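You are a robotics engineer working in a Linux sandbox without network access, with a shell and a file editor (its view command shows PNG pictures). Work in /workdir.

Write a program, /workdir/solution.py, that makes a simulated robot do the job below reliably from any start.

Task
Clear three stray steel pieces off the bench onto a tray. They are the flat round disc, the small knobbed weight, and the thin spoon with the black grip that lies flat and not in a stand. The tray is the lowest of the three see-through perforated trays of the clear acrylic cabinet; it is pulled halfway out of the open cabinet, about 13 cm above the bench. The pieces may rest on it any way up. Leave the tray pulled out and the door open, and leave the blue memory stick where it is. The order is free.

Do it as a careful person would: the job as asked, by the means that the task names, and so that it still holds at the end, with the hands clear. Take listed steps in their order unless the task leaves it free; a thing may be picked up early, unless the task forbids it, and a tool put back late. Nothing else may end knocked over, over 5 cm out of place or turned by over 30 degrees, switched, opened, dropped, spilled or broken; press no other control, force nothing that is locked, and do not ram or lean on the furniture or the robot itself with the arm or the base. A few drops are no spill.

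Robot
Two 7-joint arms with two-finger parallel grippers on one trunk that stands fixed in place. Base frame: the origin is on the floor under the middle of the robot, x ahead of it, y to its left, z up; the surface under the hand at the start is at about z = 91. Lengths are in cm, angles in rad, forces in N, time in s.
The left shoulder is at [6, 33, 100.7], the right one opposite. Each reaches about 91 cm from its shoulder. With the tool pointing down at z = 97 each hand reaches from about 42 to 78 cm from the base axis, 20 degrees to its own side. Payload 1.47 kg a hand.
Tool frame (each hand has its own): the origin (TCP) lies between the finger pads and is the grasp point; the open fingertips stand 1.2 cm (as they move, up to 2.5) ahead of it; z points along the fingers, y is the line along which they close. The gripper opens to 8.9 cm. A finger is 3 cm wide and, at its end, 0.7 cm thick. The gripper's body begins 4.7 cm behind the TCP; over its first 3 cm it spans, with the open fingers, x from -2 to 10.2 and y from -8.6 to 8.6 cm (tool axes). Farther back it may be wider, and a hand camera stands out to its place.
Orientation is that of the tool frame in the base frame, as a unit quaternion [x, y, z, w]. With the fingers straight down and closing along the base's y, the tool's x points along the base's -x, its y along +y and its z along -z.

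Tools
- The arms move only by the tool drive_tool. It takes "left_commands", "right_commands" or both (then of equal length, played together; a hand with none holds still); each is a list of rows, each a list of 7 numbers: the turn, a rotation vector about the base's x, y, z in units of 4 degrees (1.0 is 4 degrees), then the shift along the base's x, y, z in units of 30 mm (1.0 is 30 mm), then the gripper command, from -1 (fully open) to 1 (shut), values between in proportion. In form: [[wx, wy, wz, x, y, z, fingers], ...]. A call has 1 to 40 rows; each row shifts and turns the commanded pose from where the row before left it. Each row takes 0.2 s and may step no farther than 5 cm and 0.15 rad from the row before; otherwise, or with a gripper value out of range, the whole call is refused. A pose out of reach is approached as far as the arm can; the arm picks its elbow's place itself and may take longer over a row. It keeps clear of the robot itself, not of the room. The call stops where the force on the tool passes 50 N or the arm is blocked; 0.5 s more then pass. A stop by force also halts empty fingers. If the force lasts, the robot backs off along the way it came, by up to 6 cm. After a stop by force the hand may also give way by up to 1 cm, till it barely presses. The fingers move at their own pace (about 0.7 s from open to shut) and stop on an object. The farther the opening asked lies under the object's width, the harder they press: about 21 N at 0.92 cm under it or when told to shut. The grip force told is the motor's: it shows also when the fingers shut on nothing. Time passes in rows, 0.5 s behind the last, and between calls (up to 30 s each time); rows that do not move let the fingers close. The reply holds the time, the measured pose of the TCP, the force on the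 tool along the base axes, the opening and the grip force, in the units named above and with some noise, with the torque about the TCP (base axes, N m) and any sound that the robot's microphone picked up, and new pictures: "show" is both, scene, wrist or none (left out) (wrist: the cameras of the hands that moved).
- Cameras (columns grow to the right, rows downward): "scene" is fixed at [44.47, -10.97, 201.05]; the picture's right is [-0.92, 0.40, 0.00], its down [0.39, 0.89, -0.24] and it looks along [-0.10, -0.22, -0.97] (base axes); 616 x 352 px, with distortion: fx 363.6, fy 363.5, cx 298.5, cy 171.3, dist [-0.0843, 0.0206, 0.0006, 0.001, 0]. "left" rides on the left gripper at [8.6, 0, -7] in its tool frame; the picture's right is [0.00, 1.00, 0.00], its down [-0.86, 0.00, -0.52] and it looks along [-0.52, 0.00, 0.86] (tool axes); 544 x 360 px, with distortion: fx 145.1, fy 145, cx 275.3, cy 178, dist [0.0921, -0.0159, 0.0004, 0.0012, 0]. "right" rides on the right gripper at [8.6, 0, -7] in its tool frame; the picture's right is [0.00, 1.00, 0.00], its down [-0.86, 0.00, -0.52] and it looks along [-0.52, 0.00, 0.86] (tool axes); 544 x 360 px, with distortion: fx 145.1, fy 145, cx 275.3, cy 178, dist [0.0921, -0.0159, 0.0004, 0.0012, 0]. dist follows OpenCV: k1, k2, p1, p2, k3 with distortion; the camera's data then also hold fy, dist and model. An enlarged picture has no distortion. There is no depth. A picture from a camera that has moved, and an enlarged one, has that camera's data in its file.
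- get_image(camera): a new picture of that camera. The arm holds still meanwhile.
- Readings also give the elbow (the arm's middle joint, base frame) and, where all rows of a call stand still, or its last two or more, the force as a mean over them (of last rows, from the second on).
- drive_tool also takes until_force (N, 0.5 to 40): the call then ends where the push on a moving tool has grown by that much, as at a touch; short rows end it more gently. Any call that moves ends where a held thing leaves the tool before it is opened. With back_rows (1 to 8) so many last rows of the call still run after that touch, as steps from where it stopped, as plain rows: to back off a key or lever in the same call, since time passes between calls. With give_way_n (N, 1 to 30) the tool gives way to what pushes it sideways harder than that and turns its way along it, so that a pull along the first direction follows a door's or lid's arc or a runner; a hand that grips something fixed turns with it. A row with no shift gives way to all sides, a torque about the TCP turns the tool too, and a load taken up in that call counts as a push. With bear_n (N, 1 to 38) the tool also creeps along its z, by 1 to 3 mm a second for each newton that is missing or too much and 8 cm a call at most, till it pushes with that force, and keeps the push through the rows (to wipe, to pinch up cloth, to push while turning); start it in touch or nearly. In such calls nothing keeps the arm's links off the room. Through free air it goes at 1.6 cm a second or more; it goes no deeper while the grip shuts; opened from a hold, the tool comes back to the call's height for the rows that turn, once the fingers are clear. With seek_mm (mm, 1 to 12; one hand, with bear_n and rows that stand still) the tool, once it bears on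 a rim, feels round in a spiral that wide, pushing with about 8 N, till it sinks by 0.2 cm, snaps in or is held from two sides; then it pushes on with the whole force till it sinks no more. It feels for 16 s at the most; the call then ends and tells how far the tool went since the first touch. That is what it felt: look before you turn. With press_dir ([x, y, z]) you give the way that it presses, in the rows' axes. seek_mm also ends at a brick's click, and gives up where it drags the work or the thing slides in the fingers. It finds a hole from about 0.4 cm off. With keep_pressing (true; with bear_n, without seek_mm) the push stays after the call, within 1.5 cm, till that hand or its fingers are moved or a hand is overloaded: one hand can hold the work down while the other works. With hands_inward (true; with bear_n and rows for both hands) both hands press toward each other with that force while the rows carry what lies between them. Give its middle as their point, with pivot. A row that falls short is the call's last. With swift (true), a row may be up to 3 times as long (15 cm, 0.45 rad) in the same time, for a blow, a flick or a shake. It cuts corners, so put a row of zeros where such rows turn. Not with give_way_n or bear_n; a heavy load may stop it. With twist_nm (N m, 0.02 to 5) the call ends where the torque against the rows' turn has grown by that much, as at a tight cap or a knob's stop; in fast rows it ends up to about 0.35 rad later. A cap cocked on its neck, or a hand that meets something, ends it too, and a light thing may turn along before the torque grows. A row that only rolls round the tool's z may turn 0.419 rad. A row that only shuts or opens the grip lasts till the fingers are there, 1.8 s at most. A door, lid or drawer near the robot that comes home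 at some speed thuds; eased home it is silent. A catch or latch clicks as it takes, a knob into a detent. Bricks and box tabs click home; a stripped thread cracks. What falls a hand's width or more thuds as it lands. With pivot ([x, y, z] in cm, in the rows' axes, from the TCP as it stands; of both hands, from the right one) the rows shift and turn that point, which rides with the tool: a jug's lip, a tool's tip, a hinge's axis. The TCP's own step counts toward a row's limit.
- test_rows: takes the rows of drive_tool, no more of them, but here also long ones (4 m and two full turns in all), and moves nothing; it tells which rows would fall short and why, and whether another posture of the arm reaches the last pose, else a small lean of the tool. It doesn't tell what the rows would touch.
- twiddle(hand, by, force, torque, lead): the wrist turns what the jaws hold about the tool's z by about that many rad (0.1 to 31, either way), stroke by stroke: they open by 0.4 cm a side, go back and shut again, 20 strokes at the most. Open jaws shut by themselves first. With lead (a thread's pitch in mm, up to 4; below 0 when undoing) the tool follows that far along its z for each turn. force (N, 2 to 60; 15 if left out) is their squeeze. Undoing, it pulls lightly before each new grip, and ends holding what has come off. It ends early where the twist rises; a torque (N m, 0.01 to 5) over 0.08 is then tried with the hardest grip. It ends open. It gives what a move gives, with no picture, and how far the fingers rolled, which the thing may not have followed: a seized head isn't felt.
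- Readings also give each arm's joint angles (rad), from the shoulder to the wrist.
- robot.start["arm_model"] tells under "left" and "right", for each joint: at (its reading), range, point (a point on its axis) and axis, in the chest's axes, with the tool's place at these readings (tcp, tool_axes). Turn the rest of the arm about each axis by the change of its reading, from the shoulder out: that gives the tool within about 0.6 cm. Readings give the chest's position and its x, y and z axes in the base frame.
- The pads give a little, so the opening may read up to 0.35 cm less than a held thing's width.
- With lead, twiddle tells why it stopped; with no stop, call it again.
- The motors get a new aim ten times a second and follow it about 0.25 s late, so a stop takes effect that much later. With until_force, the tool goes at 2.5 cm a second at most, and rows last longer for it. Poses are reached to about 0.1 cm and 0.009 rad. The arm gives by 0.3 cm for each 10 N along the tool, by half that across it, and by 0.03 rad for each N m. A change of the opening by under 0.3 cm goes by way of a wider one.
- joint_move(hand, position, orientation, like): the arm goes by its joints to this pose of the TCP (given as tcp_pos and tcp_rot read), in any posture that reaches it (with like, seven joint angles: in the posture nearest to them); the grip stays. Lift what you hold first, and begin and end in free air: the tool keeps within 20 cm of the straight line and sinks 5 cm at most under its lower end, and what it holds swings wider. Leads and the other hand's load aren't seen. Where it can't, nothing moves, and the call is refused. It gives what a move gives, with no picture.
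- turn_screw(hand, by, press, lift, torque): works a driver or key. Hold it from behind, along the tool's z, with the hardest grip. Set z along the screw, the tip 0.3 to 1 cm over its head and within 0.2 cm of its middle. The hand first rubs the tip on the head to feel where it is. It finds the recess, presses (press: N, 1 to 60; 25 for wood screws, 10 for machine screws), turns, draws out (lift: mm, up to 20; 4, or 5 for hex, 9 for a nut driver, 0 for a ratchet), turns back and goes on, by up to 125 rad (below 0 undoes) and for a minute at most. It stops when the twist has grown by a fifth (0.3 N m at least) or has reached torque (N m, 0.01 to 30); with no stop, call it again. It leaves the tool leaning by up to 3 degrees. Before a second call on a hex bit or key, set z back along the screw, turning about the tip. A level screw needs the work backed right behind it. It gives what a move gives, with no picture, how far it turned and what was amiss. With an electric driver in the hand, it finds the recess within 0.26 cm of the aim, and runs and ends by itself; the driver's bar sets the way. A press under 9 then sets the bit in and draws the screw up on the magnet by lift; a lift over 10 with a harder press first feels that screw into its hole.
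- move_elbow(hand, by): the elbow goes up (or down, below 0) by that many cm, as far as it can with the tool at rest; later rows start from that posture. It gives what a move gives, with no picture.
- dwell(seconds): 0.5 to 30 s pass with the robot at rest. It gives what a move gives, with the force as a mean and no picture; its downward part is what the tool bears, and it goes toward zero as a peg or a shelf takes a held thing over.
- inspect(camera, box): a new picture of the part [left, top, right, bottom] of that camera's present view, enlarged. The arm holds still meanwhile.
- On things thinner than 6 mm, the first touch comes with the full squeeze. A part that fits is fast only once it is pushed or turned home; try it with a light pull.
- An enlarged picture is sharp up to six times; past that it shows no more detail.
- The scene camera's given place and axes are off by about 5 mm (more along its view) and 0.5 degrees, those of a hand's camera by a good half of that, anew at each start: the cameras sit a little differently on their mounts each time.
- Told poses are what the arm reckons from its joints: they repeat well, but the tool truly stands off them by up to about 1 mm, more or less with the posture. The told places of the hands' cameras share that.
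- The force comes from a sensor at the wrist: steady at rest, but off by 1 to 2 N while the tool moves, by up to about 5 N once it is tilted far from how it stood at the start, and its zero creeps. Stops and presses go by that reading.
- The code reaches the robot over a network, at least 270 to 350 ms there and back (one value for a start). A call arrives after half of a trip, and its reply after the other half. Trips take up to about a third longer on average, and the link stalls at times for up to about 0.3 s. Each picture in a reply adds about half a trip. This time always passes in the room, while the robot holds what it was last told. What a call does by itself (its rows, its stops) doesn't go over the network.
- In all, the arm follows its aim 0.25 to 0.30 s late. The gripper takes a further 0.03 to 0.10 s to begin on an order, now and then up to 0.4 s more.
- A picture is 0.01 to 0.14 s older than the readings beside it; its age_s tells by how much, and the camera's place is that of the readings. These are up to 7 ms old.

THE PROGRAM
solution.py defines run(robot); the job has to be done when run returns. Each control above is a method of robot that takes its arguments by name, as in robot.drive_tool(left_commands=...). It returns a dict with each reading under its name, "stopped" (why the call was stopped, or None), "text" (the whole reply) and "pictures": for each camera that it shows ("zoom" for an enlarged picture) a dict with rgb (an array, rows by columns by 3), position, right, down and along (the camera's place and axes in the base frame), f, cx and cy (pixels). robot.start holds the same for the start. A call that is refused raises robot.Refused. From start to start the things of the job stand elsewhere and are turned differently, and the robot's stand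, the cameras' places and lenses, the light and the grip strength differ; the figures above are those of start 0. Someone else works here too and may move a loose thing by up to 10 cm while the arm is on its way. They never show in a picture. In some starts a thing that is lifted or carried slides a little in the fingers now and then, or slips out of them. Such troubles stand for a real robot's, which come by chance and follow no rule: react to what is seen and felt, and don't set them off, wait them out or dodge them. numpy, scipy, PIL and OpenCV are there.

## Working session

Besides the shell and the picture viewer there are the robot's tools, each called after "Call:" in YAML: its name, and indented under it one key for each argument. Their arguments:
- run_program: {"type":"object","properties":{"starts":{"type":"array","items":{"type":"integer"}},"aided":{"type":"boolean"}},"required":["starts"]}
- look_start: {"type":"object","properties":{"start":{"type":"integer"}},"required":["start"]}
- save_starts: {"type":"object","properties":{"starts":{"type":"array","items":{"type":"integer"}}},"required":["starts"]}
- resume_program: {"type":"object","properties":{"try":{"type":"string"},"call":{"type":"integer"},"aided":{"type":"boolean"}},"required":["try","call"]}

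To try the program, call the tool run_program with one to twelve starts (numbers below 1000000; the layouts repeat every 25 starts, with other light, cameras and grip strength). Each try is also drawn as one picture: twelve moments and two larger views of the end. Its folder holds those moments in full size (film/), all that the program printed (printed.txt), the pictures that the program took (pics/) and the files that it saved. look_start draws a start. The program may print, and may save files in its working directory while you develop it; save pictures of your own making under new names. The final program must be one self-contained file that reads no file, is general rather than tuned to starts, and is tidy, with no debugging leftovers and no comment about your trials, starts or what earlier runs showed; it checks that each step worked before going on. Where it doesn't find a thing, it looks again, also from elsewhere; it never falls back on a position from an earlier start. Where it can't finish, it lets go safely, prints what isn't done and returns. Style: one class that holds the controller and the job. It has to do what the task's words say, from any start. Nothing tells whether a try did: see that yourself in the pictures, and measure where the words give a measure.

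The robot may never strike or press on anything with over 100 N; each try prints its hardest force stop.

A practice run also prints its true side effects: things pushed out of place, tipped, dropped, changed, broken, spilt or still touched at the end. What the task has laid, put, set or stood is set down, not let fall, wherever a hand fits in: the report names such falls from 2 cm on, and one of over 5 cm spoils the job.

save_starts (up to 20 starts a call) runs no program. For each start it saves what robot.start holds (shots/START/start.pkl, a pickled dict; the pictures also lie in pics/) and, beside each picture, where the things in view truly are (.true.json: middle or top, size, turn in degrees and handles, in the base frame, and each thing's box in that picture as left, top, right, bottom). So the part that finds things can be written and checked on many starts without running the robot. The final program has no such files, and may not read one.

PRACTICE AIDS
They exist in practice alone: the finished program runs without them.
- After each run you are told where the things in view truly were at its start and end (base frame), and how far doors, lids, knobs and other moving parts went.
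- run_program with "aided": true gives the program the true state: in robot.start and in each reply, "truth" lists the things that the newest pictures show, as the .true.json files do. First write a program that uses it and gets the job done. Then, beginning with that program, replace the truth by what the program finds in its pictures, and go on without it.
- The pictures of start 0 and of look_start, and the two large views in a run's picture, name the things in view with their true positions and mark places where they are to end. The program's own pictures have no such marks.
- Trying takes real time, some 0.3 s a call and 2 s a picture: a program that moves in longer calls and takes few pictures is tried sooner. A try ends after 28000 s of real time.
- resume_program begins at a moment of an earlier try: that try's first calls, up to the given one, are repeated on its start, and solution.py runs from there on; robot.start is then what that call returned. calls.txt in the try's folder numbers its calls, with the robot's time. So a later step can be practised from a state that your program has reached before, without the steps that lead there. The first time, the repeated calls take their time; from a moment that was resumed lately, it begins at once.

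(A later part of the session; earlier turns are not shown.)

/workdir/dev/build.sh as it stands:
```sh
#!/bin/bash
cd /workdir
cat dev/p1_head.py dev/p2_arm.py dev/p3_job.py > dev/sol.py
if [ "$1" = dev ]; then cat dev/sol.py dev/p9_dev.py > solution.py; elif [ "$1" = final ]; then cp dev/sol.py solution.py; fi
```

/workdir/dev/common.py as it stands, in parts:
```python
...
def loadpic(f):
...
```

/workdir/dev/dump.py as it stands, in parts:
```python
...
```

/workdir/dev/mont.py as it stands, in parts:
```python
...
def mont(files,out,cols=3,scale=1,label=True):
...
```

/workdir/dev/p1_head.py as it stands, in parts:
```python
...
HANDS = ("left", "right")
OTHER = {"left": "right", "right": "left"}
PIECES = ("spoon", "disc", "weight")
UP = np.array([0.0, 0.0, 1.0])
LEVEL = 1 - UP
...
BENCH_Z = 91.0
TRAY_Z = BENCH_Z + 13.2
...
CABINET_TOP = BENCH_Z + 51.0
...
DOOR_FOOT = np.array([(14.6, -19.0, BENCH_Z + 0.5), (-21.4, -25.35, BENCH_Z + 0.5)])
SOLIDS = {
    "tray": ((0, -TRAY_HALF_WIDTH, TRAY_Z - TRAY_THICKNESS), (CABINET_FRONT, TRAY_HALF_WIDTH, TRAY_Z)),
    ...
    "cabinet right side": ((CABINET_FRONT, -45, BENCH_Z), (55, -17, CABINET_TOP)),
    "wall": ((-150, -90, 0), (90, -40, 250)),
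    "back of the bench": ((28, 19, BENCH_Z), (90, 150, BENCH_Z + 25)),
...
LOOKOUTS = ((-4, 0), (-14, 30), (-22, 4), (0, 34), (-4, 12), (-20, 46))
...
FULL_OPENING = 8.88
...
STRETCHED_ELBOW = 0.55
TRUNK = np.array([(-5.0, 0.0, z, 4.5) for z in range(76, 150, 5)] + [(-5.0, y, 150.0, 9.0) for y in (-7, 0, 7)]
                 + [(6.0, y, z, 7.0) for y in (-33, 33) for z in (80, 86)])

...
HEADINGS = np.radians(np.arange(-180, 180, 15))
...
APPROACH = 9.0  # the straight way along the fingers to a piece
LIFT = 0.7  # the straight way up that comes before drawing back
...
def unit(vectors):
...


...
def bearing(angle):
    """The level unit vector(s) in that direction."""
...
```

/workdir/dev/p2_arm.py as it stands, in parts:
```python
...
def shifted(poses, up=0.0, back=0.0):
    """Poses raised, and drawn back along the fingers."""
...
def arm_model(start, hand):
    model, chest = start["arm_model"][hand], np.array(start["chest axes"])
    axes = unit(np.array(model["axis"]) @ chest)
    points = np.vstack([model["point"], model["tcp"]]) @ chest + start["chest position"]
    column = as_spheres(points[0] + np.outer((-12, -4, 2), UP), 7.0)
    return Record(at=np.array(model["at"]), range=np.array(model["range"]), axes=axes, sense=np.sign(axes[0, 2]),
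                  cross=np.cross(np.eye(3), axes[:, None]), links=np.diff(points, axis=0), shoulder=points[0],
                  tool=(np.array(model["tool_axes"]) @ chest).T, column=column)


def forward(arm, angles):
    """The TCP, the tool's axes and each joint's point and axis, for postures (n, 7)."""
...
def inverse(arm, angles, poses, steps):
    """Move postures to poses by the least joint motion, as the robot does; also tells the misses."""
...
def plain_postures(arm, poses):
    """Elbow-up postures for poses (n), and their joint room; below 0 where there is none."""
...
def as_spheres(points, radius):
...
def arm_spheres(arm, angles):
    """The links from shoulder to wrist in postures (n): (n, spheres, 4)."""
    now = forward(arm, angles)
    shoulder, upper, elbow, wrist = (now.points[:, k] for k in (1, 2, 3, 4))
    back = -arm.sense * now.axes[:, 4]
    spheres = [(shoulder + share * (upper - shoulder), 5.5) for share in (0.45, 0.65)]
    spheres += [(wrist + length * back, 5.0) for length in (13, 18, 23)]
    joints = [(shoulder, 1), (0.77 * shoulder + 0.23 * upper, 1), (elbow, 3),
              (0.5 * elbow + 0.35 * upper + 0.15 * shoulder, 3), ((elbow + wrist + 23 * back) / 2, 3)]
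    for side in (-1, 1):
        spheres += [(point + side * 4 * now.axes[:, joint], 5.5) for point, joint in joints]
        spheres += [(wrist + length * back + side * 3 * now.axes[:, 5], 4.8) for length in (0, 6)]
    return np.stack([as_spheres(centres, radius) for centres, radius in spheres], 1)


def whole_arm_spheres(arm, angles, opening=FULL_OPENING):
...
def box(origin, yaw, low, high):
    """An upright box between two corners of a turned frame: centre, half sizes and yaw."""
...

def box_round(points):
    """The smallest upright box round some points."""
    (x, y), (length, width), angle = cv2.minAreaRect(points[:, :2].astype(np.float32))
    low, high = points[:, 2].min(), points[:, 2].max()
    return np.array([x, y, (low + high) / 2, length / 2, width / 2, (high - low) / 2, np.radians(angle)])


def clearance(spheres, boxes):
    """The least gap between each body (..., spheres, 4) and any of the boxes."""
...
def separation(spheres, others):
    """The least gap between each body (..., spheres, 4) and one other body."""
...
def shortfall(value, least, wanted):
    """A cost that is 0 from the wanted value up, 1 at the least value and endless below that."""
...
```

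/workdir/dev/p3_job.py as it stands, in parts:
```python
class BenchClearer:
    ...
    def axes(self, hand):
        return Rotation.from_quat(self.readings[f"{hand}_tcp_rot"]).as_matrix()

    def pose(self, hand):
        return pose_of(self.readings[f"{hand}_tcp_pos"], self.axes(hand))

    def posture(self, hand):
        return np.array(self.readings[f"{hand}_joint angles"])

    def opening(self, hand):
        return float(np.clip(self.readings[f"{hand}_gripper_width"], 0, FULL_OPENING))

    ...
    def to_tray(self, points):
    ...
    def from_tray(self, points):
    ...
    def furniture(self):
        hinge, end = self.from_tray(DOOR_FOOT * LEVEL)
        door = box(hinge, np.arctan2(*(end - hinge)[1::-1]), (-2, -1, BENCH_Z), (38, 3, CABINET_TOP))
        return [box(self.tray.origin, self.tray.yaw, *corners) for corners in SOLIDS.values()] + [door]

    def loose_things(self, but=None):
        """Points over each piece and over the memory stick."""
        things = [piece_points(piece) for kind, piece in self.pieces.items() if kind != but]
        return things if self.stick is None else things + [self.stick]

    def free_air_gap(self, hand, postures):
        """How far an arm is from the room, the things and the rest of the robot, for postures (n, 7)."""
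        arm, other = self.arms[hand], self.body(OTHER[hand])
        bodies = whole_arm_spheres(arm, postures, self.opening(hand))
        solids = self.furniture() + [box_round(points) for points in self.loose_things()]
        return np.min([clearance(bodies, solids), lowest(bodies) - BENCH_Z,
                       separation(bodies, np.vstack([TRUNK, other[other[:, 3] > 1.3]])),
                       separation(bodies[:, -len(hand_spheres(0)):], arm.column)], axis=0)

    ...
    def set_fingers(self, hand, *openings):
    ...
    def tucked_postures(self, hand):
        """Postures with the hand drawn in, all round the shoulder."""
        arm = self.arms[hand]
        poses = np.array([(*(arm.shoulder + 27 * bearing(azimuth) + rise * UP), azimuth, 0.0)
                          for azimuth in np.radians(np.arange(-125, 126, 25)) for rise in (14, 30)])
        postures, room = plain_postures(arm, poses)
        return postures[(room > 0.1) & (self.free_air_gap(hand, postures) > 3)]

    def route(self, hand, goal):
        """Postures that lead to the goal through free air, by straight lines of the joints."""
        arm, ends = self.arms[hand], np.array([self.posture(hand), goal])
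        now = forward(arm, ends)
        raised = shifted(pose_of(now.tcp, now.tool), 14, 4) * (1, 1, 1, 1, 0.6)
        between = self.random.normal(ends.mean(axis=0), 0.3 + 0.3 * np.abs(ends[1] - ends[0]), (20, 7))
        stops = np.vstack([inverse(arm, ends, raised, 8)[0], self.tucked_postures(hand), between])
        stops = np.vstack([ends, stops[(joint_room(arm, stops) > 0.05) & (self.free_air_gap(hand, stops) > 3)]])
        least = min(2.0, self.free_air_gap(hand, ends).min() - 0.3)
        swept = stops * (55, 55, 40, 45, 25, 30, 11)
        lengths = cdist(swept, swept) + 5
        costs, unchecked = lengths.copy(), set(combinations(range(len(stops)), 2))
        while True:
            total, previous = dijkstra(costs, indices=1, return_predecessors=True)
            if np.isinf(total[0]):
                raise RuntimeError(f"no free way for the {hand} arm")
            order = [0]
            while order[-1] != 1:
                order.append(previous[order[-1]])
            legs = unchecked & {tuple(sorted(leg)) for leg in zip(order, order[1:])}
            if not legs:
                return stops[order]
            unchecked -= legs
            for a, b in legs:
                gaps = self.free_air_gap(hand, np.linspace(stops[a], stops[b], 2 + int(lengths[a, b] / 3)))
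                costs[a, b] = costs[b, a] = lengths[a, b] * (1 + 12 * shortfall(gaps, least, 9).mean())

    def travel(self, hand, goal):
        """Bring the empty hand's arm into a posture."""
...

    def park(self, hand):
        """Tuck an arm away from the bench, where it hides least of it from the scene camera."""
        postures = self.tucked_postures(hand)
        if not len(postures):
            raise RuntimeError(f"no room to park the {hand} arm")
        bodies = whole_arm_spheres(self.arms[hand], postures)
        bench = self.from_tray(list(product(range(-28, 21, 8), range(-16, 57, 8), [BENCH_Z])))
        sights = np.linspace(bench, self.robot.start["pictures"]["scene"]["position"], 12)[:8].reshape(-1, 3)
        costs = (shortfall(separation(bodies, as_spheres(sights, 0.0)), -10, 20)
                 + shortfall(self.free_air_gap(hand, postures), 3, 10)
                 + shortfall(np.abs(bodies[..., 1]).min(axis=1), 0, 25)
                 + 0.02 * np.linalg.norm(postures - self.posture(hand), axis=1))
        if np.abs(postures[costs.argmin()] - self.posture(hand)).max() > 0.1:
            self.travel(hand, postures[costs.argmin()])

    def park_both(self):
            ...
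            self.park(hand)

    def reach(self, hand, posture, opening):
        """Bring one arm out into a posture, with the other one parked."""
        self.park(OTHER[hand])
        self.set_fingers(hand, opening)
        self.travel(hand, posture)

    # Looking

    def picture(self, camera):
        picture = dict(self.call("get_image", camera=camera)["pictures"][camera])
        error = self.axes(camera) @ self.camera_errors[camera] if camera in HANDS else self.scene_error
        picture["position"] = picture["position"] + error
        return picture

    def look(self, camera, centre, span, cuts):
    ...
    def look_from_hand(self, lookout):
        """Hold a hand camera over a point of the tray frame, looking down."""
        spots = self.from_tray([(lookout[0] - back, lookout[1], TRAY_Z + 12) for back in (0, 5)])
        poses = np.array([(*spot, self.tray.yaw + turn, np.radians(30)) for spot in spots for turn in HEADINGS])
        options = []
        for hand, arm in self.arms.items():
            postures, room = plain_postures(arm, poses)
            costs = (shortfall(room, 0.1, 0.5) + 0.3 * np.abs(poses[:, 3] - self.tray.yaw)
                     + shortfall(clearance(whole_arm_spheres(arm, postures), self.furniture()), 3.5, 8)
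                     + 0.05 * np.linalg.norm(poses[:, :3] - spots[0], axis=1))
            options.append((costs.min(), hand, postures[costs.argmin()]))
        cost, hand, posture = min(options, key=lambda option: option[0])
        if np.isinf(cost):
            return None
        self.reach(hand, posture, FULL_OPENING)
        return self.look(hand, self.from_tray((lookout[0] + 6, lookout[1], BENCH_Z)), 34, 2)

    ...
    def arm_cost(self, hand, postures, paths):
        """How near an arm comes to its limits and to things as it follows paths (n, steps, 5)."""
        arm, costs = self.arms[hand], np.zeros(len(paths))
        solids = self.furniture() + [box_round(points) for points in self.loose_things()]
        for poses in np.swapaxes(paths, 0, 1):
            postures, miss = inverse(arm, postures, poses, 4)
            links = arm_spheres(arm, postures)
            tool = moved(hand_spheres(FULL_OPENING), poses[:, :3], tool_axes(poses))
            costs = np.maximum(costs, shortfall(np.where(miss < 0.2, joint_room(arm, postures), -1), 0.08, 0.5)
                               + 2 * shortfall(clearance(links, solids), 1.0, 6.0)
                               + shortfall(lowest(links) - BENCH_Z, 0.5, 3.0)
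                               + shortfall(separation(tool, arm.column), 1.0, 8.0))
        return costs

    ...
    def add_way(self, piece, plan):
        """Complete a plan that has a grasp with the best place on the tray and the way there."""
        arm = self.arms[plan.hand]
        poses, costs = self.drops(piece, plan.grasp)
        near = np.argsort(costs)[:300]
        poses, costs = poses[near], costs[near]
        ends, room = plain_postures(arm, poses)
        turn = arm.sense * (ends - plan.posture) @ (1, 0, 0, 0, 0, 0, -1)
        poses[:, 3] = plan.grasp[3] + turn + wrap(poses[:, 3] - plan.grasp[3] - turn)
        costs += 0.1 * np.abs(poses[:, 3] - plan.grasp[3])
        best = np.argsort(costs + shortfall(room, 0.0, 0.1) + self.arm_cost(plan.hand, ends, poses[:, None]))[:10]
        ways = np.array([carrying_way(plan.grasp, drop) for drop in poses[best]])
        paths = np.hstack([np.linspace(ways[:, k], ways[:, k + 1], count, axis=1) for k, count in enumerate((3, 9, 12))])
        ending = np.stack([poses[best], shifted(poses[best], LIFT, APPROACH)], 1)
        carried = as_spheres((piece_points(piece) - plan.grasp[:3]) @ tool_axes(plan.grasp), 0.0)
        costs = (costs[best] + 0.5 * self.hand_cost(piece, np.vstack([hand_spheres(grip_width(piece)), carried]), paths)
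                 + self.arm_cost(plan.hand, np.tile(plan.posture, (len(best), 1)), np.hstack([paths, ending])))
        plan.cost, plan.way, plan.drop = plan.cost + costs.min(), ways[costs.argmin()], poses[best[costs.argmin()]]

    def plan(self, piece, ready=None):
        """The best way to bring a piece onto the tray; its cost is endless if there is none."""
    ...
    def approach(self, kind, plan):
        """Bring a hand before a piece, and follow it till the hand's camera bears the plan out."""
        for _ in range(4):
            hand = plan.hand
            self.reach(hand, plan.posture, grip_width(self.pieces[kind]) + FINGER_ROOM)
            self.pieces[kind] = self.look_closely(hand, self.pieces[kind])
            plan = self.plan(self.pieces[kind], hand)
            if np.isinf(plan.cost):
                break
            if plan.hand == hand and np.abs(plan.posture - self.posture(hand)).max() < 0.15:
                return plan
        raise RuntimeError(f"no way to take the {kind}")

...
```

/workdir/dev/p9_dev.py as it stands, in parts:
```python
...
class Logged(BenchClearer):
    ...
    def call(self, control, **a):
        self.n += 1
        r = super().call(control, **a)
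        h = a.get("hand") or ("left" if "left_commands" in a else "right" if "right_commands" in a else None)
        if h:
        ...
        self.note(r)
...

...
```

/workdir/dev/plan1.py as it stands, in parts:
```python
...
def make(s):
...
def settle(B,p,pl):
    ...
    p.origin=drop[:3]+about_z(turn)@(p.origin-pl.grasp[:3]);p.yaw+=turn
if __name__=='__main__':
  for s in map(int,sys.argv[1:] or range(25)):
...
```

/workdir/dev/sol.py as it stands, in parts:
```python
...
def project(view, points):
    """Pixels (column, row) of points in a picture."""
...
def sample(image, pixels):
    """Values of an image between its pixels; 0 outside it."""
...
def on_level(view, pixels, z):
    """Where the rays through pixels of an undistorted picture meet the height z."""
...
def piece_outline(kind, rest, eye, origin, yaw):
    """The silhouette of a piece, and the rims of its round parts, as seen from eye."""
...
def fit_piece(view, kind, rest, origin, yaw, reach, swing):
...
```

```bash
cd /workdir && python3 - <<'E'
s=open('dev/p1_head.py').read()
s=s.replace('''for y in (-7, 0, 7)]
                 + [(6.0, y, z, 7.0) for y in (-33, 33) for z in (80, 86)])''','''for y in (-7, 0, 7)])''')
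s=s.replace('(90, -40, 250)','(90, -45, 250)')
open('dev/p1_head.py','w').write(s)
s=open('dev/p2_arm.py').read()
s=s.replace('np.outer((-12, -4, 2), UP), 7.0)','np.outer((-21, -14, -7, 0), UP), 8.0)')
s=s.replace('joints = [(shoulder, 1), (0.77','joints = [(0.77')
open('dev/p2_arm.py','w').write(s)
s=open('dev/p3_job.py').read()
s=s.replace('np.vstack([TRUNK, other[other[:, 3] > 1.3]])','np.vstack([TRUNK, self.arms[OTHER[hand]].column, other[other[:, 3] > 0.7]])')
s=s.replace('''        poses = np.array([(*(arm.shoulder + 27 * bearing(azimuth) + rise * UP), azimuth, 0.0)
                          for azimuth in np.radians(np.arange(-125, 126, 25)) for rise in (14, 30)])
''','''        poses = np.array([(*(arm.shoulder + 23 * bearing(azimuth) + rise * UP), azimuth + turn, 0.0)
                          for azimuth in np.radians(np.arange(-120, 121, 15))
                          for rise in (10, 26) for turn in (-1.3, 0.0, 1.3)])
''')
s=s.replace('''        """Tuck an arm away from the bench, where it hides least of it from the scene camera."""
        postures = self.tucked_postures(hand)
        if not len(postures):
            raise RuntimeError(f"no room to park the {hand} arm")
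''','''        """Tuck an arm away from the bench, where it hides least of it from the scene camera."""
        postures = np.vstack([self.posture(hand), self.tucked_postures(hand)])
''')
open('dev/p3_job.py','w').write(s)
E
dev/build.sh dev
cat > dev/plan2.py <<'E'
from plan1 import *
class Fake:
    Refused=KeyError
    def __init__(s,B): s.B=B;s.start=B.robot.start;s.n=0;s.gap=99
    def joint_move(s,hand,position,like,orientation):
        s.n+=1;s.gap=min(s.gap,s.B.free_air_gap(hand,np.linspace(s.B.posture(hand),like,12)).min())
        return {'stopped':None,hand+'_tcp_pos':position,hand+'_tcp_rot':orientation,hand+'_joint angles':like}
    def drive_tool(s,**k):
        h='left' if 'left_commands' in k else 'right'
        return {h+'_gripper_width':s.B.asked_opening[h]}
def put(B,h,q):
    f=forward(B.arms[h],q);B.readings.update({h+'_tcp_pos':f.tcp[0],h+'_tcp_rot':Rotation.from_matrix(f.tool[0]).as_quat(),h+'_joint angles':q})
if __name__=='__main__':
  for s in map(int,sys.argv[1:]):
    B=make(s);F=B.robot=Fake(B);B.look=lambda h,*a:h;t=time.time()
    def rep(x): print(x,'n%d g%.0f'%(F.n,F.gap),end=' | ');F.n=0;F.gap=99
    print(s,[round(B.free_air_gap(h,B.posture(h))[0]) for h in HANDS],end=' ')
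    try:
        rep(B.look_from_hand(LOOKOUTS[0]));B.park_both();rep([int(np.degrees(B.posture(h)[0]*B.arms[h].sense)) for h in HANDS])
        for k in PIECES:
            p=B.pieces[k];pl=B.plan(p)
            if np.isinf(pl.cost): print(k,'NONE',end=' ');continue
            B.reach(pl.hand,pl.posture,6.);rep(k[0]+pl.hand[0]+'%.1f'%pl.cost);settle(B,p,pl);q=pl.posture[None]
            W=np.vstack([pl.way,pl.drop,shifted(pl.drop,LIFT,APPROACH)])
            for a,b in zip(W,W[1:]):
                for x in np.linspace(a,b,10): q,_=inverse(B.arms[pl.hand],q,x[None],3)
            put(B,pl.hand,q[0])
        rep(B.look_from_hand(LOOKOUTS[0]));B.park_both();rep('')
    except RuntimeError as e: print('ERR',e,end='')
    print('%.0fs'%(time.time()-t))
E
export OMP_NUM_THREADS=1 OPENBLAS_NUM_THREADS=1; python3 dev/plan2.py $(seq 0 12) > /tmp/o1 & python3 dev/plan2.py $(seq 13 24) > /tmp/o2; wait; cat /tmp/o1 /tmp/o2
```

```text
0 [11, 10] right n5 g9 | [14, -30] n3 g8 | sr1.3 n2 g4 | dr0.8 n4 g5 | wr1.4 n5 g5 | right n3 g5 |  n3 g8 | 6s
1 [11, -1] left n4 g7 | [0, 41] n2 g9 | sl1.5 n3 g4 | dl1.4 n4 g4 | wl1.3 n4 g4 | left n2 g6 |  n2 g9 | 12s
2 [10, 2] left n7 g2 | [60, -15] n2 g10 | sl1.5 n5 g4 | dr1.1 n9 g3 | ERR no free way for the right arm13s
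3 [11, 9] right n5 g9 | [15, -45] n2 g9 | sr0.8 n2 g6 | dr1.6 n3 g5 | wr1.3 n2 g4 | right n3 g5 |  n2 g9 | 11s
4 [10, -1] left n5 g5 | [29, 45] n2 g5 | sl1.5 n3 g4 | dl1.6 n4 g4 | wl1.2 n3 g4 | left n4 g5 |  n2 g5 | 14s
5 [8, 0] left n4 g7 | [30, 38] n2 g7 | sl1.5 n3 g4 | dl2.3 n2 g4 | wl1.2 n3 g5 | left n2 g6 |  n2 g7 | 16s
6 [10, 2] right n7 g2 | [30, 0] n3 g3 | sl1.5 n3 g4 | ERR no free way for the right arm7s
7 [10, 0] left n4 g4 | [45, 43] n2 g4 | sl1.5 n3 g4 | dl2.2 n3 g4 | wl1.3 n2 g4 | left n2 g4 |  n2 g4 | 14s
8 [11, 2] left n7 g2 | [0, -14] n2 g10 | sl1.5 n4 g4 | dr1.5 n11 g2 | wr0.9 n3 g6 | left n8 g3 |  n2 g10 | 18s
9 [8, 6] left n11 g-1 | [30, 30] n2 g-1 | sr1.3 n1 g6 | dl2.0 n6 g5 | wr0.6 n5 g5 | left n3 g-0 |  n2 g-0 | 16s
10 [11, 10] right n6 g9 | [15, 15] n1 g8 | sr1.0 n3 g6 | dr1.8 n4 g4 | wr0.5 n3 g7 | right n1 g5 |  n1 g8 | 13s
11 [11, 8] right n6 g8 | [45, 15] n2 g9 | sr0.9 n3 g5 | dl2.3 n4 g5 | wr0.4 n5 g3 | right n4 g3 |  n2 g9 | 9s
12 [11, 8] right n6 g8 | [30, 15] n3 g7 | sl1.5 n3 g4 | dr1.9 n6 g4 | wr1.2 n2 g5 | right n1 g7 |  n3 g7 | 16s
13 [11, 5] right n6 g5 | [15, -14] n5 g7 | sl1.9 n2 g4 | dr1.0 n7 g4 | wr0.5 n2 g7 | right n1 g7 |  n5 g7 | 13s
14 [10, 10] right n6 g10 | [45, 14] n2 g9 | sr1.0 n3 g5 | dl1.8 n4 g4 | wl1.1 n6 g6 | right n4 g2 |  n2 g9 | 11s
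15 [9, 9] None n0 g99 | [59, -15] n5 g9 | sl1.5 n4 g4 | dl2.1 n4 g4 | wl2.0 n5 g3 | None n0 g99 |  n5 g4 | 17s
16 [7, -2] left n4 g7 | [30, 44] n2 g9 | sl1.5 n3 g4 | dl1.6 n3 g4 | wl1.1 n4 g6 | left n3 g6 |  n2 g9 | 20s
17 [11, -1] right n7 g-1 | [14, -10] n0 g99 | sr2.3 n4 g4 | dr2.1 n3 g4 | wr1.3 n3 g5 | right n2 g2 |  n0 g99 | 20s
18 [10, 4] left n7 g1 | [45, 15] n3 g1 | sr1.3 n5 g6 | dr1.1 n5 g5 | wl1.7 n7 g4 | left n2 g1 |  n3 g1 | 16s
19 [8, 4] right n6 g4 | [15, 0] n3 g3 | sl1.5 n2 g4 | dr0.9 n11 g3 | ERR no free way for the right arm11s
20 [7, 3] right n7 g3 | [15, 0] n3 g3 | sl1.5 n2 g4 | dr0.9 n11 g4 | ERR no free way for the right arm9s
21 [11, 4] right n6 g4 | [14, 0] n1 g7 | sr2.3 n2 g4 | dr2.6 n4 g4 | wr2.2 n6 g3 | right n2 g4 |  n1 g7 | 11s
22 [10, 0] right n7 g-0 | [45, 0] n3 g3 | sl1.6 n3 g4 | dr0.9 n10 g2 | wr0.9 n3 g4 | right n4 g7 |  n6 g3 | 11s
23 [11, 8] right n6 g8 | [15, -14] n5 g7 | sl1.8 n2 g4 | dr0.7 n7 g4 | wr0.9 n2 g7 | right n1 g8 |  n5 g7 | 12s
24 [11, 9] right n5 g9 | [14, -15] n2 g9 | sr1.3 n5 g4 | dr1.7 n4 g5 | wr0.5 n2 g6 | right n1 g3 |  n2 g9 | 9s
```

```bash
cd /workdir && cat > dev/ed.py <<'E'
def edit(path,*pairs):
    s=open(path).read()
    for a,b in zip(pairs[::2],pairs[1::2]):
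        if isinstance(a,tuple):
            i=s.index(a[0]);j=s.index(a[1],i) if a[1] else len(s);s=s[:i]+b+s[j:]
        else:
            assert a in s,('missing',a);s=s.replace(a,b)
    open(path,'w').write(s)
P1,P2,P3,P9=['/workdir/dev/'+n for n in('p1_head.py','p2_arm.py','p3_job.py','p9_dev.py')]
E
cd dev && python3 - <<'E'
from ed import *
edit(P1,'''    "wall": ((-150, -90, 0), (90, -45, 250)),
''','','''SOLIDS = {''','''WALL_FOOT = np.array([(40.0, -42.0, 0.0), (-120.0, -53.0, 0.0)])
SOLIDS = {''')
edit(P2,'''def box_round(''','''def panel(start, end, thickness, top):
    """An upright box that stands on a line, and is so thick toward the line's left."""
    return box(start * LEVEL, np.arctan2(end[1] - start[1], end[0] - start[0]),
               (-2, -1, start[2]), (np.linalg.norm(end - start) + 1.5, thickness, top))


def box_round(''')
edit(P3,('        hinge, end = self','    def loose_things'),'''        """Boxes round the tray, its lip, the rest and, last, the door."""
        return ([box(self.tray.origin, self.tray.yaw, *corners) for corners in SOLIDS.values()]
                + [panel(*self.from_tray(WALL_FOOT), 40, 250), panel(*self.from_tray(DOOR_FOOT), 3, CABINET_TOP)])

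''',
('        between = self.random','        stops = np.vstack([ends'),'''        raised = inverse(arm, ends, raised, 8)[0]
        swung = [raised + swing * np.eye(7)[0] for swing in (-0.5, -0.25, 0, 0.25, 0.5)]
        between = self.random.normal(ends.mean(axis=0), 0.3 + 0.3 * np.abs(ends[1] - ends[0]), (30, 7))
        stops = np.vstack([*swung, self.tucked_postures(hand), between])
''',
('    def park(','    # Looking'),'''    def park(self, hand, busy=()):
        """Tuck an arm away from the scene camera's view, and from postures that the other arm will take."""
        postures = np.vstack([self.posture(hand), self.tucked_postures(hand)])
        bodies = whole_arm_spheres(self.arms[hand], postures)
        bench = self.from_tray(list(product(range(-28, 21, 8), range(-16, 57, 8), [BENCH_Z])))
        sights = np.linspace(bench, self.robot.start["pictures"]["scene"]["position"], 12)[:8].reshape(-1, 3)
        costs = (3 * shortfall(separation(bodies, as_spheres(sights, 0.0)), -10, 12)
                 + 20 * shortfall(self.free_air_gap(hand, postures), -10, 9)
                 + 0.03 * np.linalg.norm(postures - postures[0], axis=1) + 0.03 * (np.arange(len(postures)) > 0))
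        for posture in busy:
            costs += 10 * shortfall(separation(bodies, whole_arm_spheres(self.arms[OTHER[hand]], posture)[0]), -15, 15)
        if costs.argmin() > 0:
            self.travel(hand, postures[costs.argmin()])

    def park_both(self):
        for hand in sorted(HANDS, key=lambda hand: -self.to_tray(self.pose(hand)[:3])[0]):
            self.park(hand)

    def reach(self, hand, postures, opening):
        """Bring an arm into the first of the postures that it will work in, with the other arm out of the way."""
        if np.linalg.norm((self.pose(hand)[:3] - self.arms[hand].shoulder) * LEVEL) > 30 and hand != self.working:
            self.park(hand)
        self.park(OTHER[hand], postures)
        self.working = hand
        self.set_fingers(hand, opening)
        self.travel(hand, postures[0])

''',
('        spots = self.from_tray([(lookout','        cost, hand, posture'),'''        aim = self.from_tray((*lookout, TRAY_Z + 12))
        options = []
        for hand, arm in self.arms.items():
            spots = aim + np.outer((0, 4, 8, 12), unit(arm.shoulder - aim))
            poses = np.array([(*spot, self.tray.yaw + turn, np.radians(33)) for spot in spots for turn in HEADINGS])
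            postures, room = plain_postures(arm, poses)
            costs = (shortfall(room, 0.0, 0.1) + self.arm_cost(hand, postures, poses[:, None])
                     + shortfall(clearance(whole_arm_spheres(arm, postures), self.furniture()), 3.5, 8)
                     + 0.5 * np.abs(poses[:, 3] - self.tray.yaw) + 0.04 * np.linalg.norm(poses[:, :3] - aim, axis=1))
            options.append((costs.min(), hand, postures[costs.argmin()]))
''',
'self.reach(hand, posture, FULL_OPENING)','self.reach(hand, [posture], FULL_OPENING)',
'self.reach(hand, plan.posture, grip','self.reach(hand, np.linspace(plan.posture, plan.last_posture, 4), grip',
'''                               + 2 * shortfall(clearance(links, solids), 1.0, 6.0)
''','''                               + 2 * shortfall(clearance(links, solids), 1.0, 6.0)
                               + 4 * shortfall(clearance(links, [door]), 1.5, 13.0)
''',
'''        solids = self.furniture() + [box_round(points) for points in self.loose_things()]
        for poses''','''        *solids, door = [box_round(points) for points in self.loose_things()] + self.furniture()
        for poses''',
'''        plan.cost, plan.way, plan.drop = plan.cost + costs.min(), ways[costs.argmin()], poses[best[costs.argmin()]]
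''','''        choice = costs.argmin()
        plan.way, plan.drop, plan.last_posture = ways[choice], poses[best[choice]], ends[best[choice]]
        plan.cost += costs[choice]
''',
'''        if np.linalg.norm((self.pose(hand)[:3] - self.arms[hand].shoulder) * LEVEL) > 30 and hand != self.working:
            self.park(hand)
''','','''        self.working = hand
''','')
edit('plan2.py','B.reach(pl.hand,pl.posture,6.)','B.reach(pl.hand,np.linspace(pl.posture,pl.last_posture,4),6.)')
E
cd ..; dev/build.sh dev; export OMP_NUM_THREADS=1 OPENBLAS_NUM_THREADS=1; python3 dev/plan2.py 0 1 2 6 8 9 13 > /tmp/o1 & python3 dev/plan2.py 15 16 17 18 19 20 21 22 > /tmp/o2; wait; cat /tmp/o1 /tmp/o2
```

```text
0 [11, 10] right n5 g8 | [-45, -30] n3 g8 | sr3.7 n1 g6 | dr4.7 n4 g3 | wr2.4 n3 g4 | right n4 g7 |  n3 g8 | 19s
1 [11, 2] left n7 g2 | [-30, 0] n2 g10 | sl1.5 n3 g4 | dl1.4 n3 g4 | wl1.3 n3 g6 | left n4 g6 |  n2 g10 | 13s
2 [10, 5] left n7 g2 | [-59, -15] n2 g9 | sl1.5 n3 g4 | dl1.4 n3 g4 | wl1.5 n4 g5 | left n2 g5 |  n2 g9 | 14s
6 [10, 5] right n6 g5 | [-44, 0] n4 g6 | sl1.5 n2 g4 | dl1.3 n3 g4 | wl1.6 n3 g3 | right n7 g5 |  n5 g7 | 13s
8 [11, 4] left n8 g2 | [-44, -14] n2 g9 | sl1.5 n4 g4 | dl1.8 n3 g4 | wl1.0 n2 g7 | left n1 g7 |  n2 g9 | 20s
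9 [8, 6] left n7 g4 | [15, 45] n4 g4 | sl1.5 n5 g4 | dl2.0 n5 g4 | wl0.6 n8 g5 | left n5 g4 |  n4 g4 | 16s
13 [11, 8] right n4 g8 | [-52, 15] n3 g8 | sl1.9 n2 g4 | dr1.1 n6 g4 | wr1.1 n3 g6 | right n1 g6 |  n3 g8 | 16s
15 [9, 9] right n5 g9 | [-30, 29] n2 g10 | sl1.5 n2 g4 | dl2.1 n3 g4 | wl2.0 n4 g3 | right n7 g4 |  n2 g10 | 14s
16 [7, 1] ERR no free way for the right arm0s
17 [11, -1] left n6 g-1 | [-45, -29] n2 g8 | sr6.5 n5 g4 | dr6.5 n1 g3 | wr1.9 n2 g3 | left n7 g2 |  n2 g8 | 26s
18 [10, 4] left n7 g4 | [30, 45] n5 g4 | sl1.5 n5 g4 | dl1.6 n6 g4 | wl1.8 n3 g3 | left n1 g8 |  n5 g4 | 24s
19 [8, 7] right n6 g7 | [-44, 0] n4 g6 | sl1.5 n2 g4 | dl1.0 n4 g4 | wl1.2 n5 g6 | right n7 g6 |  n5 g7 | 15s
20 [7, 6] right n6 g6 | [-44, 0] n4 g6 | sl1.5 n2 g4 | dr1.0 n6 g4 | wl1.1 n9 g5 | right n6 g6 |  n4 g6 | 13s
21 [11, 4] left n10 g4 | [-45, -30] n2 g8 | sr6.5 n5 g4 | dr7.1 n1 g2 | ERR no free way for the right arm12s
22 [10, 2] right n6 g2 | [-44, 0] n4 g6 | sl1.6 n2 g4 | dr1.0 n7 g4 | wl1.0 n9 g3 | right n6 g6 |  n4 g6 | 17s
```

Call:
run_program:
  starts: [6]
  aided: true

```text
start 6: the program ran to its end; ended at 259 s after 136 calls; force stops 0; side effects: none; picture: runs/010_start6/film.png
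truly, at the start (base frame, cm): powder spoon middle [58.0, -3.0, 92.4], turned 91.0 degrees; lower acrylic shelf top [87.2, -8.4, 104.2], turned -94.0 degrees; steel sample disc middle [69.6, 15.1, 91.4], turned -20.0 degrees; steel check weight middle [73.4, -2.3, 93.0], turned 173.0 degrees; acrylic cabinet door middle [65.5, -28.9, 116.3], turned to 100.0 degrees (shut 0.0, open 100.0)
truly, at the end (base frame, cm): powder spoon middle [80.2, 3.7, 105.6], turned 176.0 degrees; lower acrylic shelf top [87.2, -8.4, 104.2], turned -94.0 degrees; steel sample disc middle [78.1, -5.2, 104.6], turned -56.0 degrees; steel check weight middle [74.9, -12.4, 106.2], turned -170.0 degrees; acrylic cabinet door middle [65.5, -28.9, 116.3], turned to 100.0 degrees (shut 0.0, open 100.0)
truly, parts that move: acrylic cabinet door turns from 0 (shut) to 100 (open) degrees: 100 at the start, 100 to 100 on the way, 100 at the end; lower acrylic tray slides from 0 (shut) to 170 (open) mm: 170 at the start, 170 to 170 on the way, 170 at the end; middle acrylic tray slides from 0 (shut) to 170 (open) mm: 0 at the start, 0 to 0 on the way, 0 at the end; top acrylic tray slides from 0 (shut) to 170 (open) mm: 0 at the start, 0 to 0 on the way, 0 at the end; balance power key slides from 0 (shut) to 2 (open) mm: -0 at the start, -0 to -0 on the way, -0 at the end; balance tare key slides from 0 (shut) to 2 (open) mm: -0 at the start, -0 to -0 on the way, -0 at the end; green water tap turns from 0 (shut) to 180 (open) degrees: 0 at the start, 0 to 0 on the way, 0 at the end
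All three pieces are on the tray.
```

```bash
cd /workdir && grep -v "joint" runs/010_start6/log.txt | grep -v "~" | cut -c1-230 | sed 's/  */ /g'; grep -o "dq[0-9.]*" runs/010_start6/log.txt | tr '\n' ' '
```

```text
cam {'left': array([ 0.08, 0.25, -0.11]), 'right': array([-0.29, 0.08, 0.17])}
 view 1 scene 3
tray namespace(score=0.6528037663751443, origin=array([69.69, -7.87, 0. ]), yaw=np.float64(-0.0726719618093715))
 view 2 right 2
 view 3 scene 3
refined 0.58 [0.59 0.25 0. ] shelf [ 16.93 0.37 104.2 ] -4.0
identify 10s spoon flat [-12.1 -1.5 91. ] y91 s0.64 c1.00 err[ 0.4 -0.2 0. ] | disc flat [-1.7 22.3 91. ] y4 s0.50 c1.00 err[ 0.6 -0.3 0. ] | weight upright [ 3.1 5.2 91. ] y4 s0.37 c1.00 err[ 0.4 -0.3 0. ] stick [ 0.81 30.9
 #36 t55.3 drive l 1 [ 22.26 16.76 126.74 -2.09 0. ] F [0.3, 0.2, -0.2] w 7.8 
 view 4 left 1
close disc flat [-2.3 22.2 91. ] y4 s0.77 c1.00 err[-0.1 -0.3 0. ]
pick disc left cost 1.1 h19>-15 t45 [68.98 14.64 93.78] [ 77.35 -4.92 106.98]
 #43 t69.2 drive l 21 5 [68.93 14.64 94.49 0.26 0.78] F [0.2, 0.1, 0.0] w 7.8 
 #44 t71.1 drive l 5 5 [68.94 14.63 93.79 0.27 0.78] F [0.4, 0.2, 0.0] w 7.8 
 #45 t73.4 drive l 3 [68.94 14.63 93.82 0.27 0.78] F [0.3, 0.2, 0.1] w 4.87 
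 #46 t74.9 drive l 3 8 [68.99 14.68 94.43 0.26 0.78] F [0.0, 0.2, -1.3] w 4.87 
 #47 t79.7 drive l 20 8 [ 62.92 12.93 100.94 0.26 0.78] F [0.3, 0.3, -1.3] w 4.87 
 #48 t81.7 drive l 6 [ 62.81 12.91 109.94 0.26 0.79] F [0.2, 0.2, -1.1] w 4.87 
 #49 t85.2 drive l 13 [ 77.42 -4.91 109.88 -0.33 0.79] F [0.4, -0.1, -1.0] w 4.87 
 #50 t89.5 drive l 21 2.5 [ 77.33 -4.91 107.03 -0.33 0.79] F [0.6, 0.0, 0.7] w 4.87 stopped in row 18 (left hand): the force on the tool changed by as much as was asked; the commanded pose now lies on the row's line, as fa
 #51 t91.1 drive l 2 [ 77.33 -4.9 107. -0.33 0.79] F [0.3, 0.3, 0.1] w 7.8 
 #52 t96.3 drive l 22 8 [ 71.28 -2.84 114.01 -0.33 0.79] F [0.3, 0.3, 0.1] w 7.8 
 view 5 left 1
close disc flat [ 7.6 2.8 104.2] y4 s0.65 c1.00 err[-0. -0.2 0. ]
 #55 t103.0 drive l 1 [ 71.29 -2.83 114.01 -0.33 0.79] F [0.3, 0.1, -0.1] w 6.0 
 view 6 left 1
close spoon flat [-12.3 -1.4 91. ] y96 s0.75 c1.00 err[-0.2 -0.1 0. ]
pick spoon left cost 1.8 h-84>-15 t55 [57.92 -7.05 93.99] [ 83.91 2.26 107.19]
 #63 t120.7 drive l 23 5 [57.97 -7.09 94.56 -1.53 0.96] F [0.3, 0.4, -0.1] w 6.0 
 #64 t122.3 drive l 4 5 [57.88 -6.97 94.03 -1.53 0.96] F [0.2, 0.4, 0.1] w 6.0 
 #65 t124.1 drive l 3 [57.89 -6.98 94.04 -1.53 0.95] F [0.7, 0.1, 0.5] w 3.19 
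 #66 t125.6 drive l 3 8 [57.94 -7.04 94.67 -1.52 0.96] F [0.4, 0.2, -0.4] w 3.19 
 #67 t130.4 drive l 20 8 [57.54 0.31 99.83 -1.53 0.96] F [0.4, 0.3, -0.4] w 3.19 
 #68 t132.6 drive l 7 [ 57.69 0.39 110.22 -1.53 0.96] F [0.6, 0.1, -0.2] w 3.19 
 #69 t136.4 drive l 15 [ 83.86 2.14 110.17 -0.34 0.96] F [0.5, 0.1, -0.2] w 3.19 
 #70 t140.8 drive l 21 2.5 [ 83.85 2.32 107.28 -0.33 0.97] F [0.4, 0.1, 0.5] w 3.19 stopped in row 18 (left hand): the force on the tool changed by as much as was asked; the commanded pose now lies on the row's line, as f
 #71 t142.4 drive l 2 [ 83.87 2.32 107.28 -0.33 0.96] F [0.4, 0.3, -0.1] w 6.05 
 #72 t147.7 drive l 22 8 [ 76.78 4.77 113.07 -0.33 0.96] F [0.4, 0.2, 0.0] w 6.05 
 view 7 left 1
close spoon flat [ 13.9 10.4 104.2] y164 s0.82 c1.00 err[-0. -0.2 0. ]
 #75 t157.3 drive l 1 [ 76.79 4.77 113.07 -0.33 0.96] F [0.4, 0.1, 0.0] w 5.04 
 view 8 left 1
close weight lying [ 3.5 5.6 91. ] y-4 s0.39 c1.00 err[ 1.4 -0. -0.9]
 view 9 left 1
close weight upright [ 2.9 5.4 91. ] y4 s0.43 c1.00 err[ 0.1 -0.1 0. ]
 view 10 left 1
close weight lying [ 3.5 5.4 91. ] y1 s0.41 c1.00 err[ 1.4 -0.2 -0.9]
 view 11 left 1
close weight lying [ 3.3 5.4 91. ] y-1 s0.40 c1.00 err[ 1.1 -0.2 -0.9]
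pick weight left cost 3.4 h-1>15 t70 [72.77 -2.29 93.8 ] [ 74.11 -12.66 107. ]
 #98 t200.8 drive l 22 5 [72.73 -2.26 94.56 -0.09 1.22] F [0.1, -0.2, -0.4] w 5.04 
 #99 t202.7 drive l 5 5 [72.72 -2.24 93.72 -0.09 1.22] F [0.4, 0.1, -0.3] w 5.04 
 #100 t204.5 drive l 3 [72.73 -2.21 93.76 -0.1 1.22] F [0.4, 0.0, -0.2] w 2.16 
 #101 t206.0 drive l 3 8 [72.82 -2.3 94.51 -0.09 1.22] F [0.4, -0.1, -1.3] w 2.16 
 #102 t210.8 drive l 20 8 [64.3 -1.56 97.57 -0.09 1.22] F [0.4, -0.1, -1.2] w 2.16 
 #103 t213.2 drive l 8 [ 64.3 -1.5 110.05 -0.1 1.22] F [0.4, -0.3, -1.2] w 2.16 
 #104 t216.0 drive l 9 [ 74.18 -12.61 109.9 0.19 1.23] F [0.2, -0.1, -1.3] w 2.16 
 #105 t220.6 drive l 21 2.5 [ 74.16 -12.58 106.98 0.19 1.23] F [0.2, -0.2, 0.1] w 2.16 stopped in row 19 (left hand): the force on the tool changed by as much as was asked; the commanded pose now lies on the row's line, as
 #106 t222.2 drive l 2 [ 74.16 -12.59 106.96 0.19 1.23] F [0.1, -0.3, -0.4] w 4.97 
 #107 t227.2 drive l 21 8 [ 65.82 -14.21 110.72 0.19 1.23] F [0.2, -0.2, -0.2] w 4.97 
 view 12 left 1
close weight upright [ 5. -4.7 104.2] y4 s0.60 c1.00 err[ 0. -0.2 0. ]
 view 13 right 2
 view 14 scene 3
refined 0.58 [0.68 0.26 0. ] shelf [ 16.89 0.4 104.2 ] -4.0
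identify 19s spoon flat [ 14.1 10.3 104.2] y164 s0.87 c1.00 err[ 0.2 -0.4 0. ] | disc flat [ 7.9 2.6 104.2] y4 s0.82 c1.00 err[ 0.2 -0.4 0. ] | weight upright [ 5.2 -4.8 104.2] y4 s0.68 c1.00 err[ 0.3 -0.4 0. ] stick [ 0.
end real 438 cpu 72 sim 255
dq0.01 dq0.00 dq0.05 dq0.01 dq0.08 dq0.02 dq0.07 dq0.06 dq0.01 dq0.02 dq0.03 dq0.07 dq0.04 dq0.04 dq0.01 dq0.02 dq0.03 dq0.05 dq0.01 dq0.03 dq0.02 dq0.01 dq0.02 dq0.03 dq0.01 dq0.02 dq0.03 dq0.01 dq0.02 dq0.02 dq0.03 dq0.01 dq0.01 dq0.04 dq0.05 dq0.01 dq0.01 dq0.19 dq0.02 dq0.01 dq0.01 dq0.08 dq0.01 dq0.05 dq0.02 
```

View /workdir/runs/010_start6/film.png

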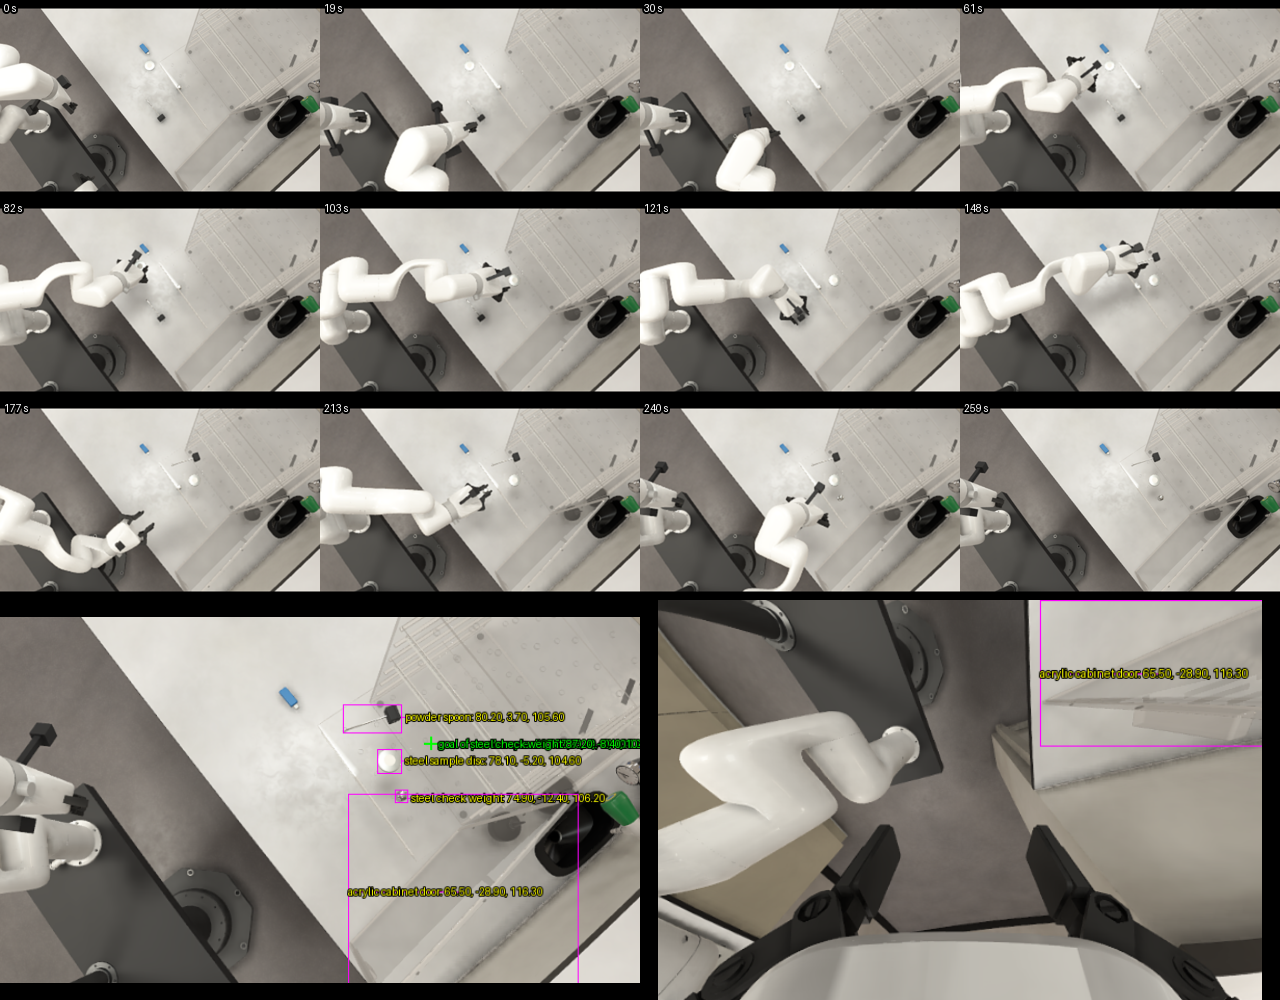

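```bash
cd /workdir && cat > dev/views.py <<'E'
from common import *
from sol import *
NAMES={"spoon": "powder spoon", "disc": "steel sample disc", "weight": "steel check weight"}
np.set_printoptions(precision=2,suppress=True,linewidth=170)
def load(f):
    v=pickle.load(open(f,'rb'));im=cv2.imdecode(v.pop('png'),-1)
    v['rgb']=im[...,:3].astype(np.float32);v['clear']=im[...,3]>0;t=np.arange(len(im))
    v['ground']=on_level(v,np.stack(np.meshgrid(t,t),-1),BENCH_Z);return v
def crop(v,P,half,k,outlines=()):
    c=project(v,np.array(P,float));M=np.array([[k,0,k*(half-c[0])],[0,k,k*(half-c[1])]])
    im=cv2.warpAffine(v['rgb'].astype(np.float32),M,(int(2*half*k),)*2,flags=cv2.INTER_CUBIC).clip(0,255).astype(np.uint8)
    for o,col in zip(outlines,((255,0,0),(0,160,0),(0,0,255))):
        for q in (project(v,o[:,0])-c+half)*k: cv2.circle(im,tuple(q.round().astype(int).tolist()),1,col,-1)
    return im
E
cat > /tmp/t.py <<'E'
import sys; sys.path.insert(0,'/workdir/dev')
from views import *
ims=[]
for n in (2,3,8,9,10,11,12,13,14):
    v=load('runs/010_start6/view%02d.pkl'%n);c=np.array(v['truth']['steel check weight']['centre'])
    f=fit_piece(v,'weight','upright',c-2*UP,0,.8,0)
    ims.append(crop(v,c,36,4,[piece_outline('weight','upright',v['position'],f.origin,0)]))
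p=loadpic('runs/008_start6/pics/034_zoom.png');c=np.array([73.4,-2.3,93]);a=unit(np.cross(UP,c-p['position']))
Z,Y=np.meshgrid(np.arange(2.88,-2.88,-.02),np.arange(-2.88,2.88,.02),indexing='ij')
im=sample(p['rgb'],project(p,c+Z[...,None]*UP+Y[...,None]*a))[:288,:288].copy();im[44::50,::3]=(255,0,0);im[::3,44::50]=(255,0,0);ims.append(im)
mont(ims,'/tmp/a.png',5)
E
python3 /tmp/t.py; python3 dev/mont.py /tmp/b.png 3 0.8 shots/{1,0,17,9,15,16}/pics/*right.png
```

```text
(no output)
```

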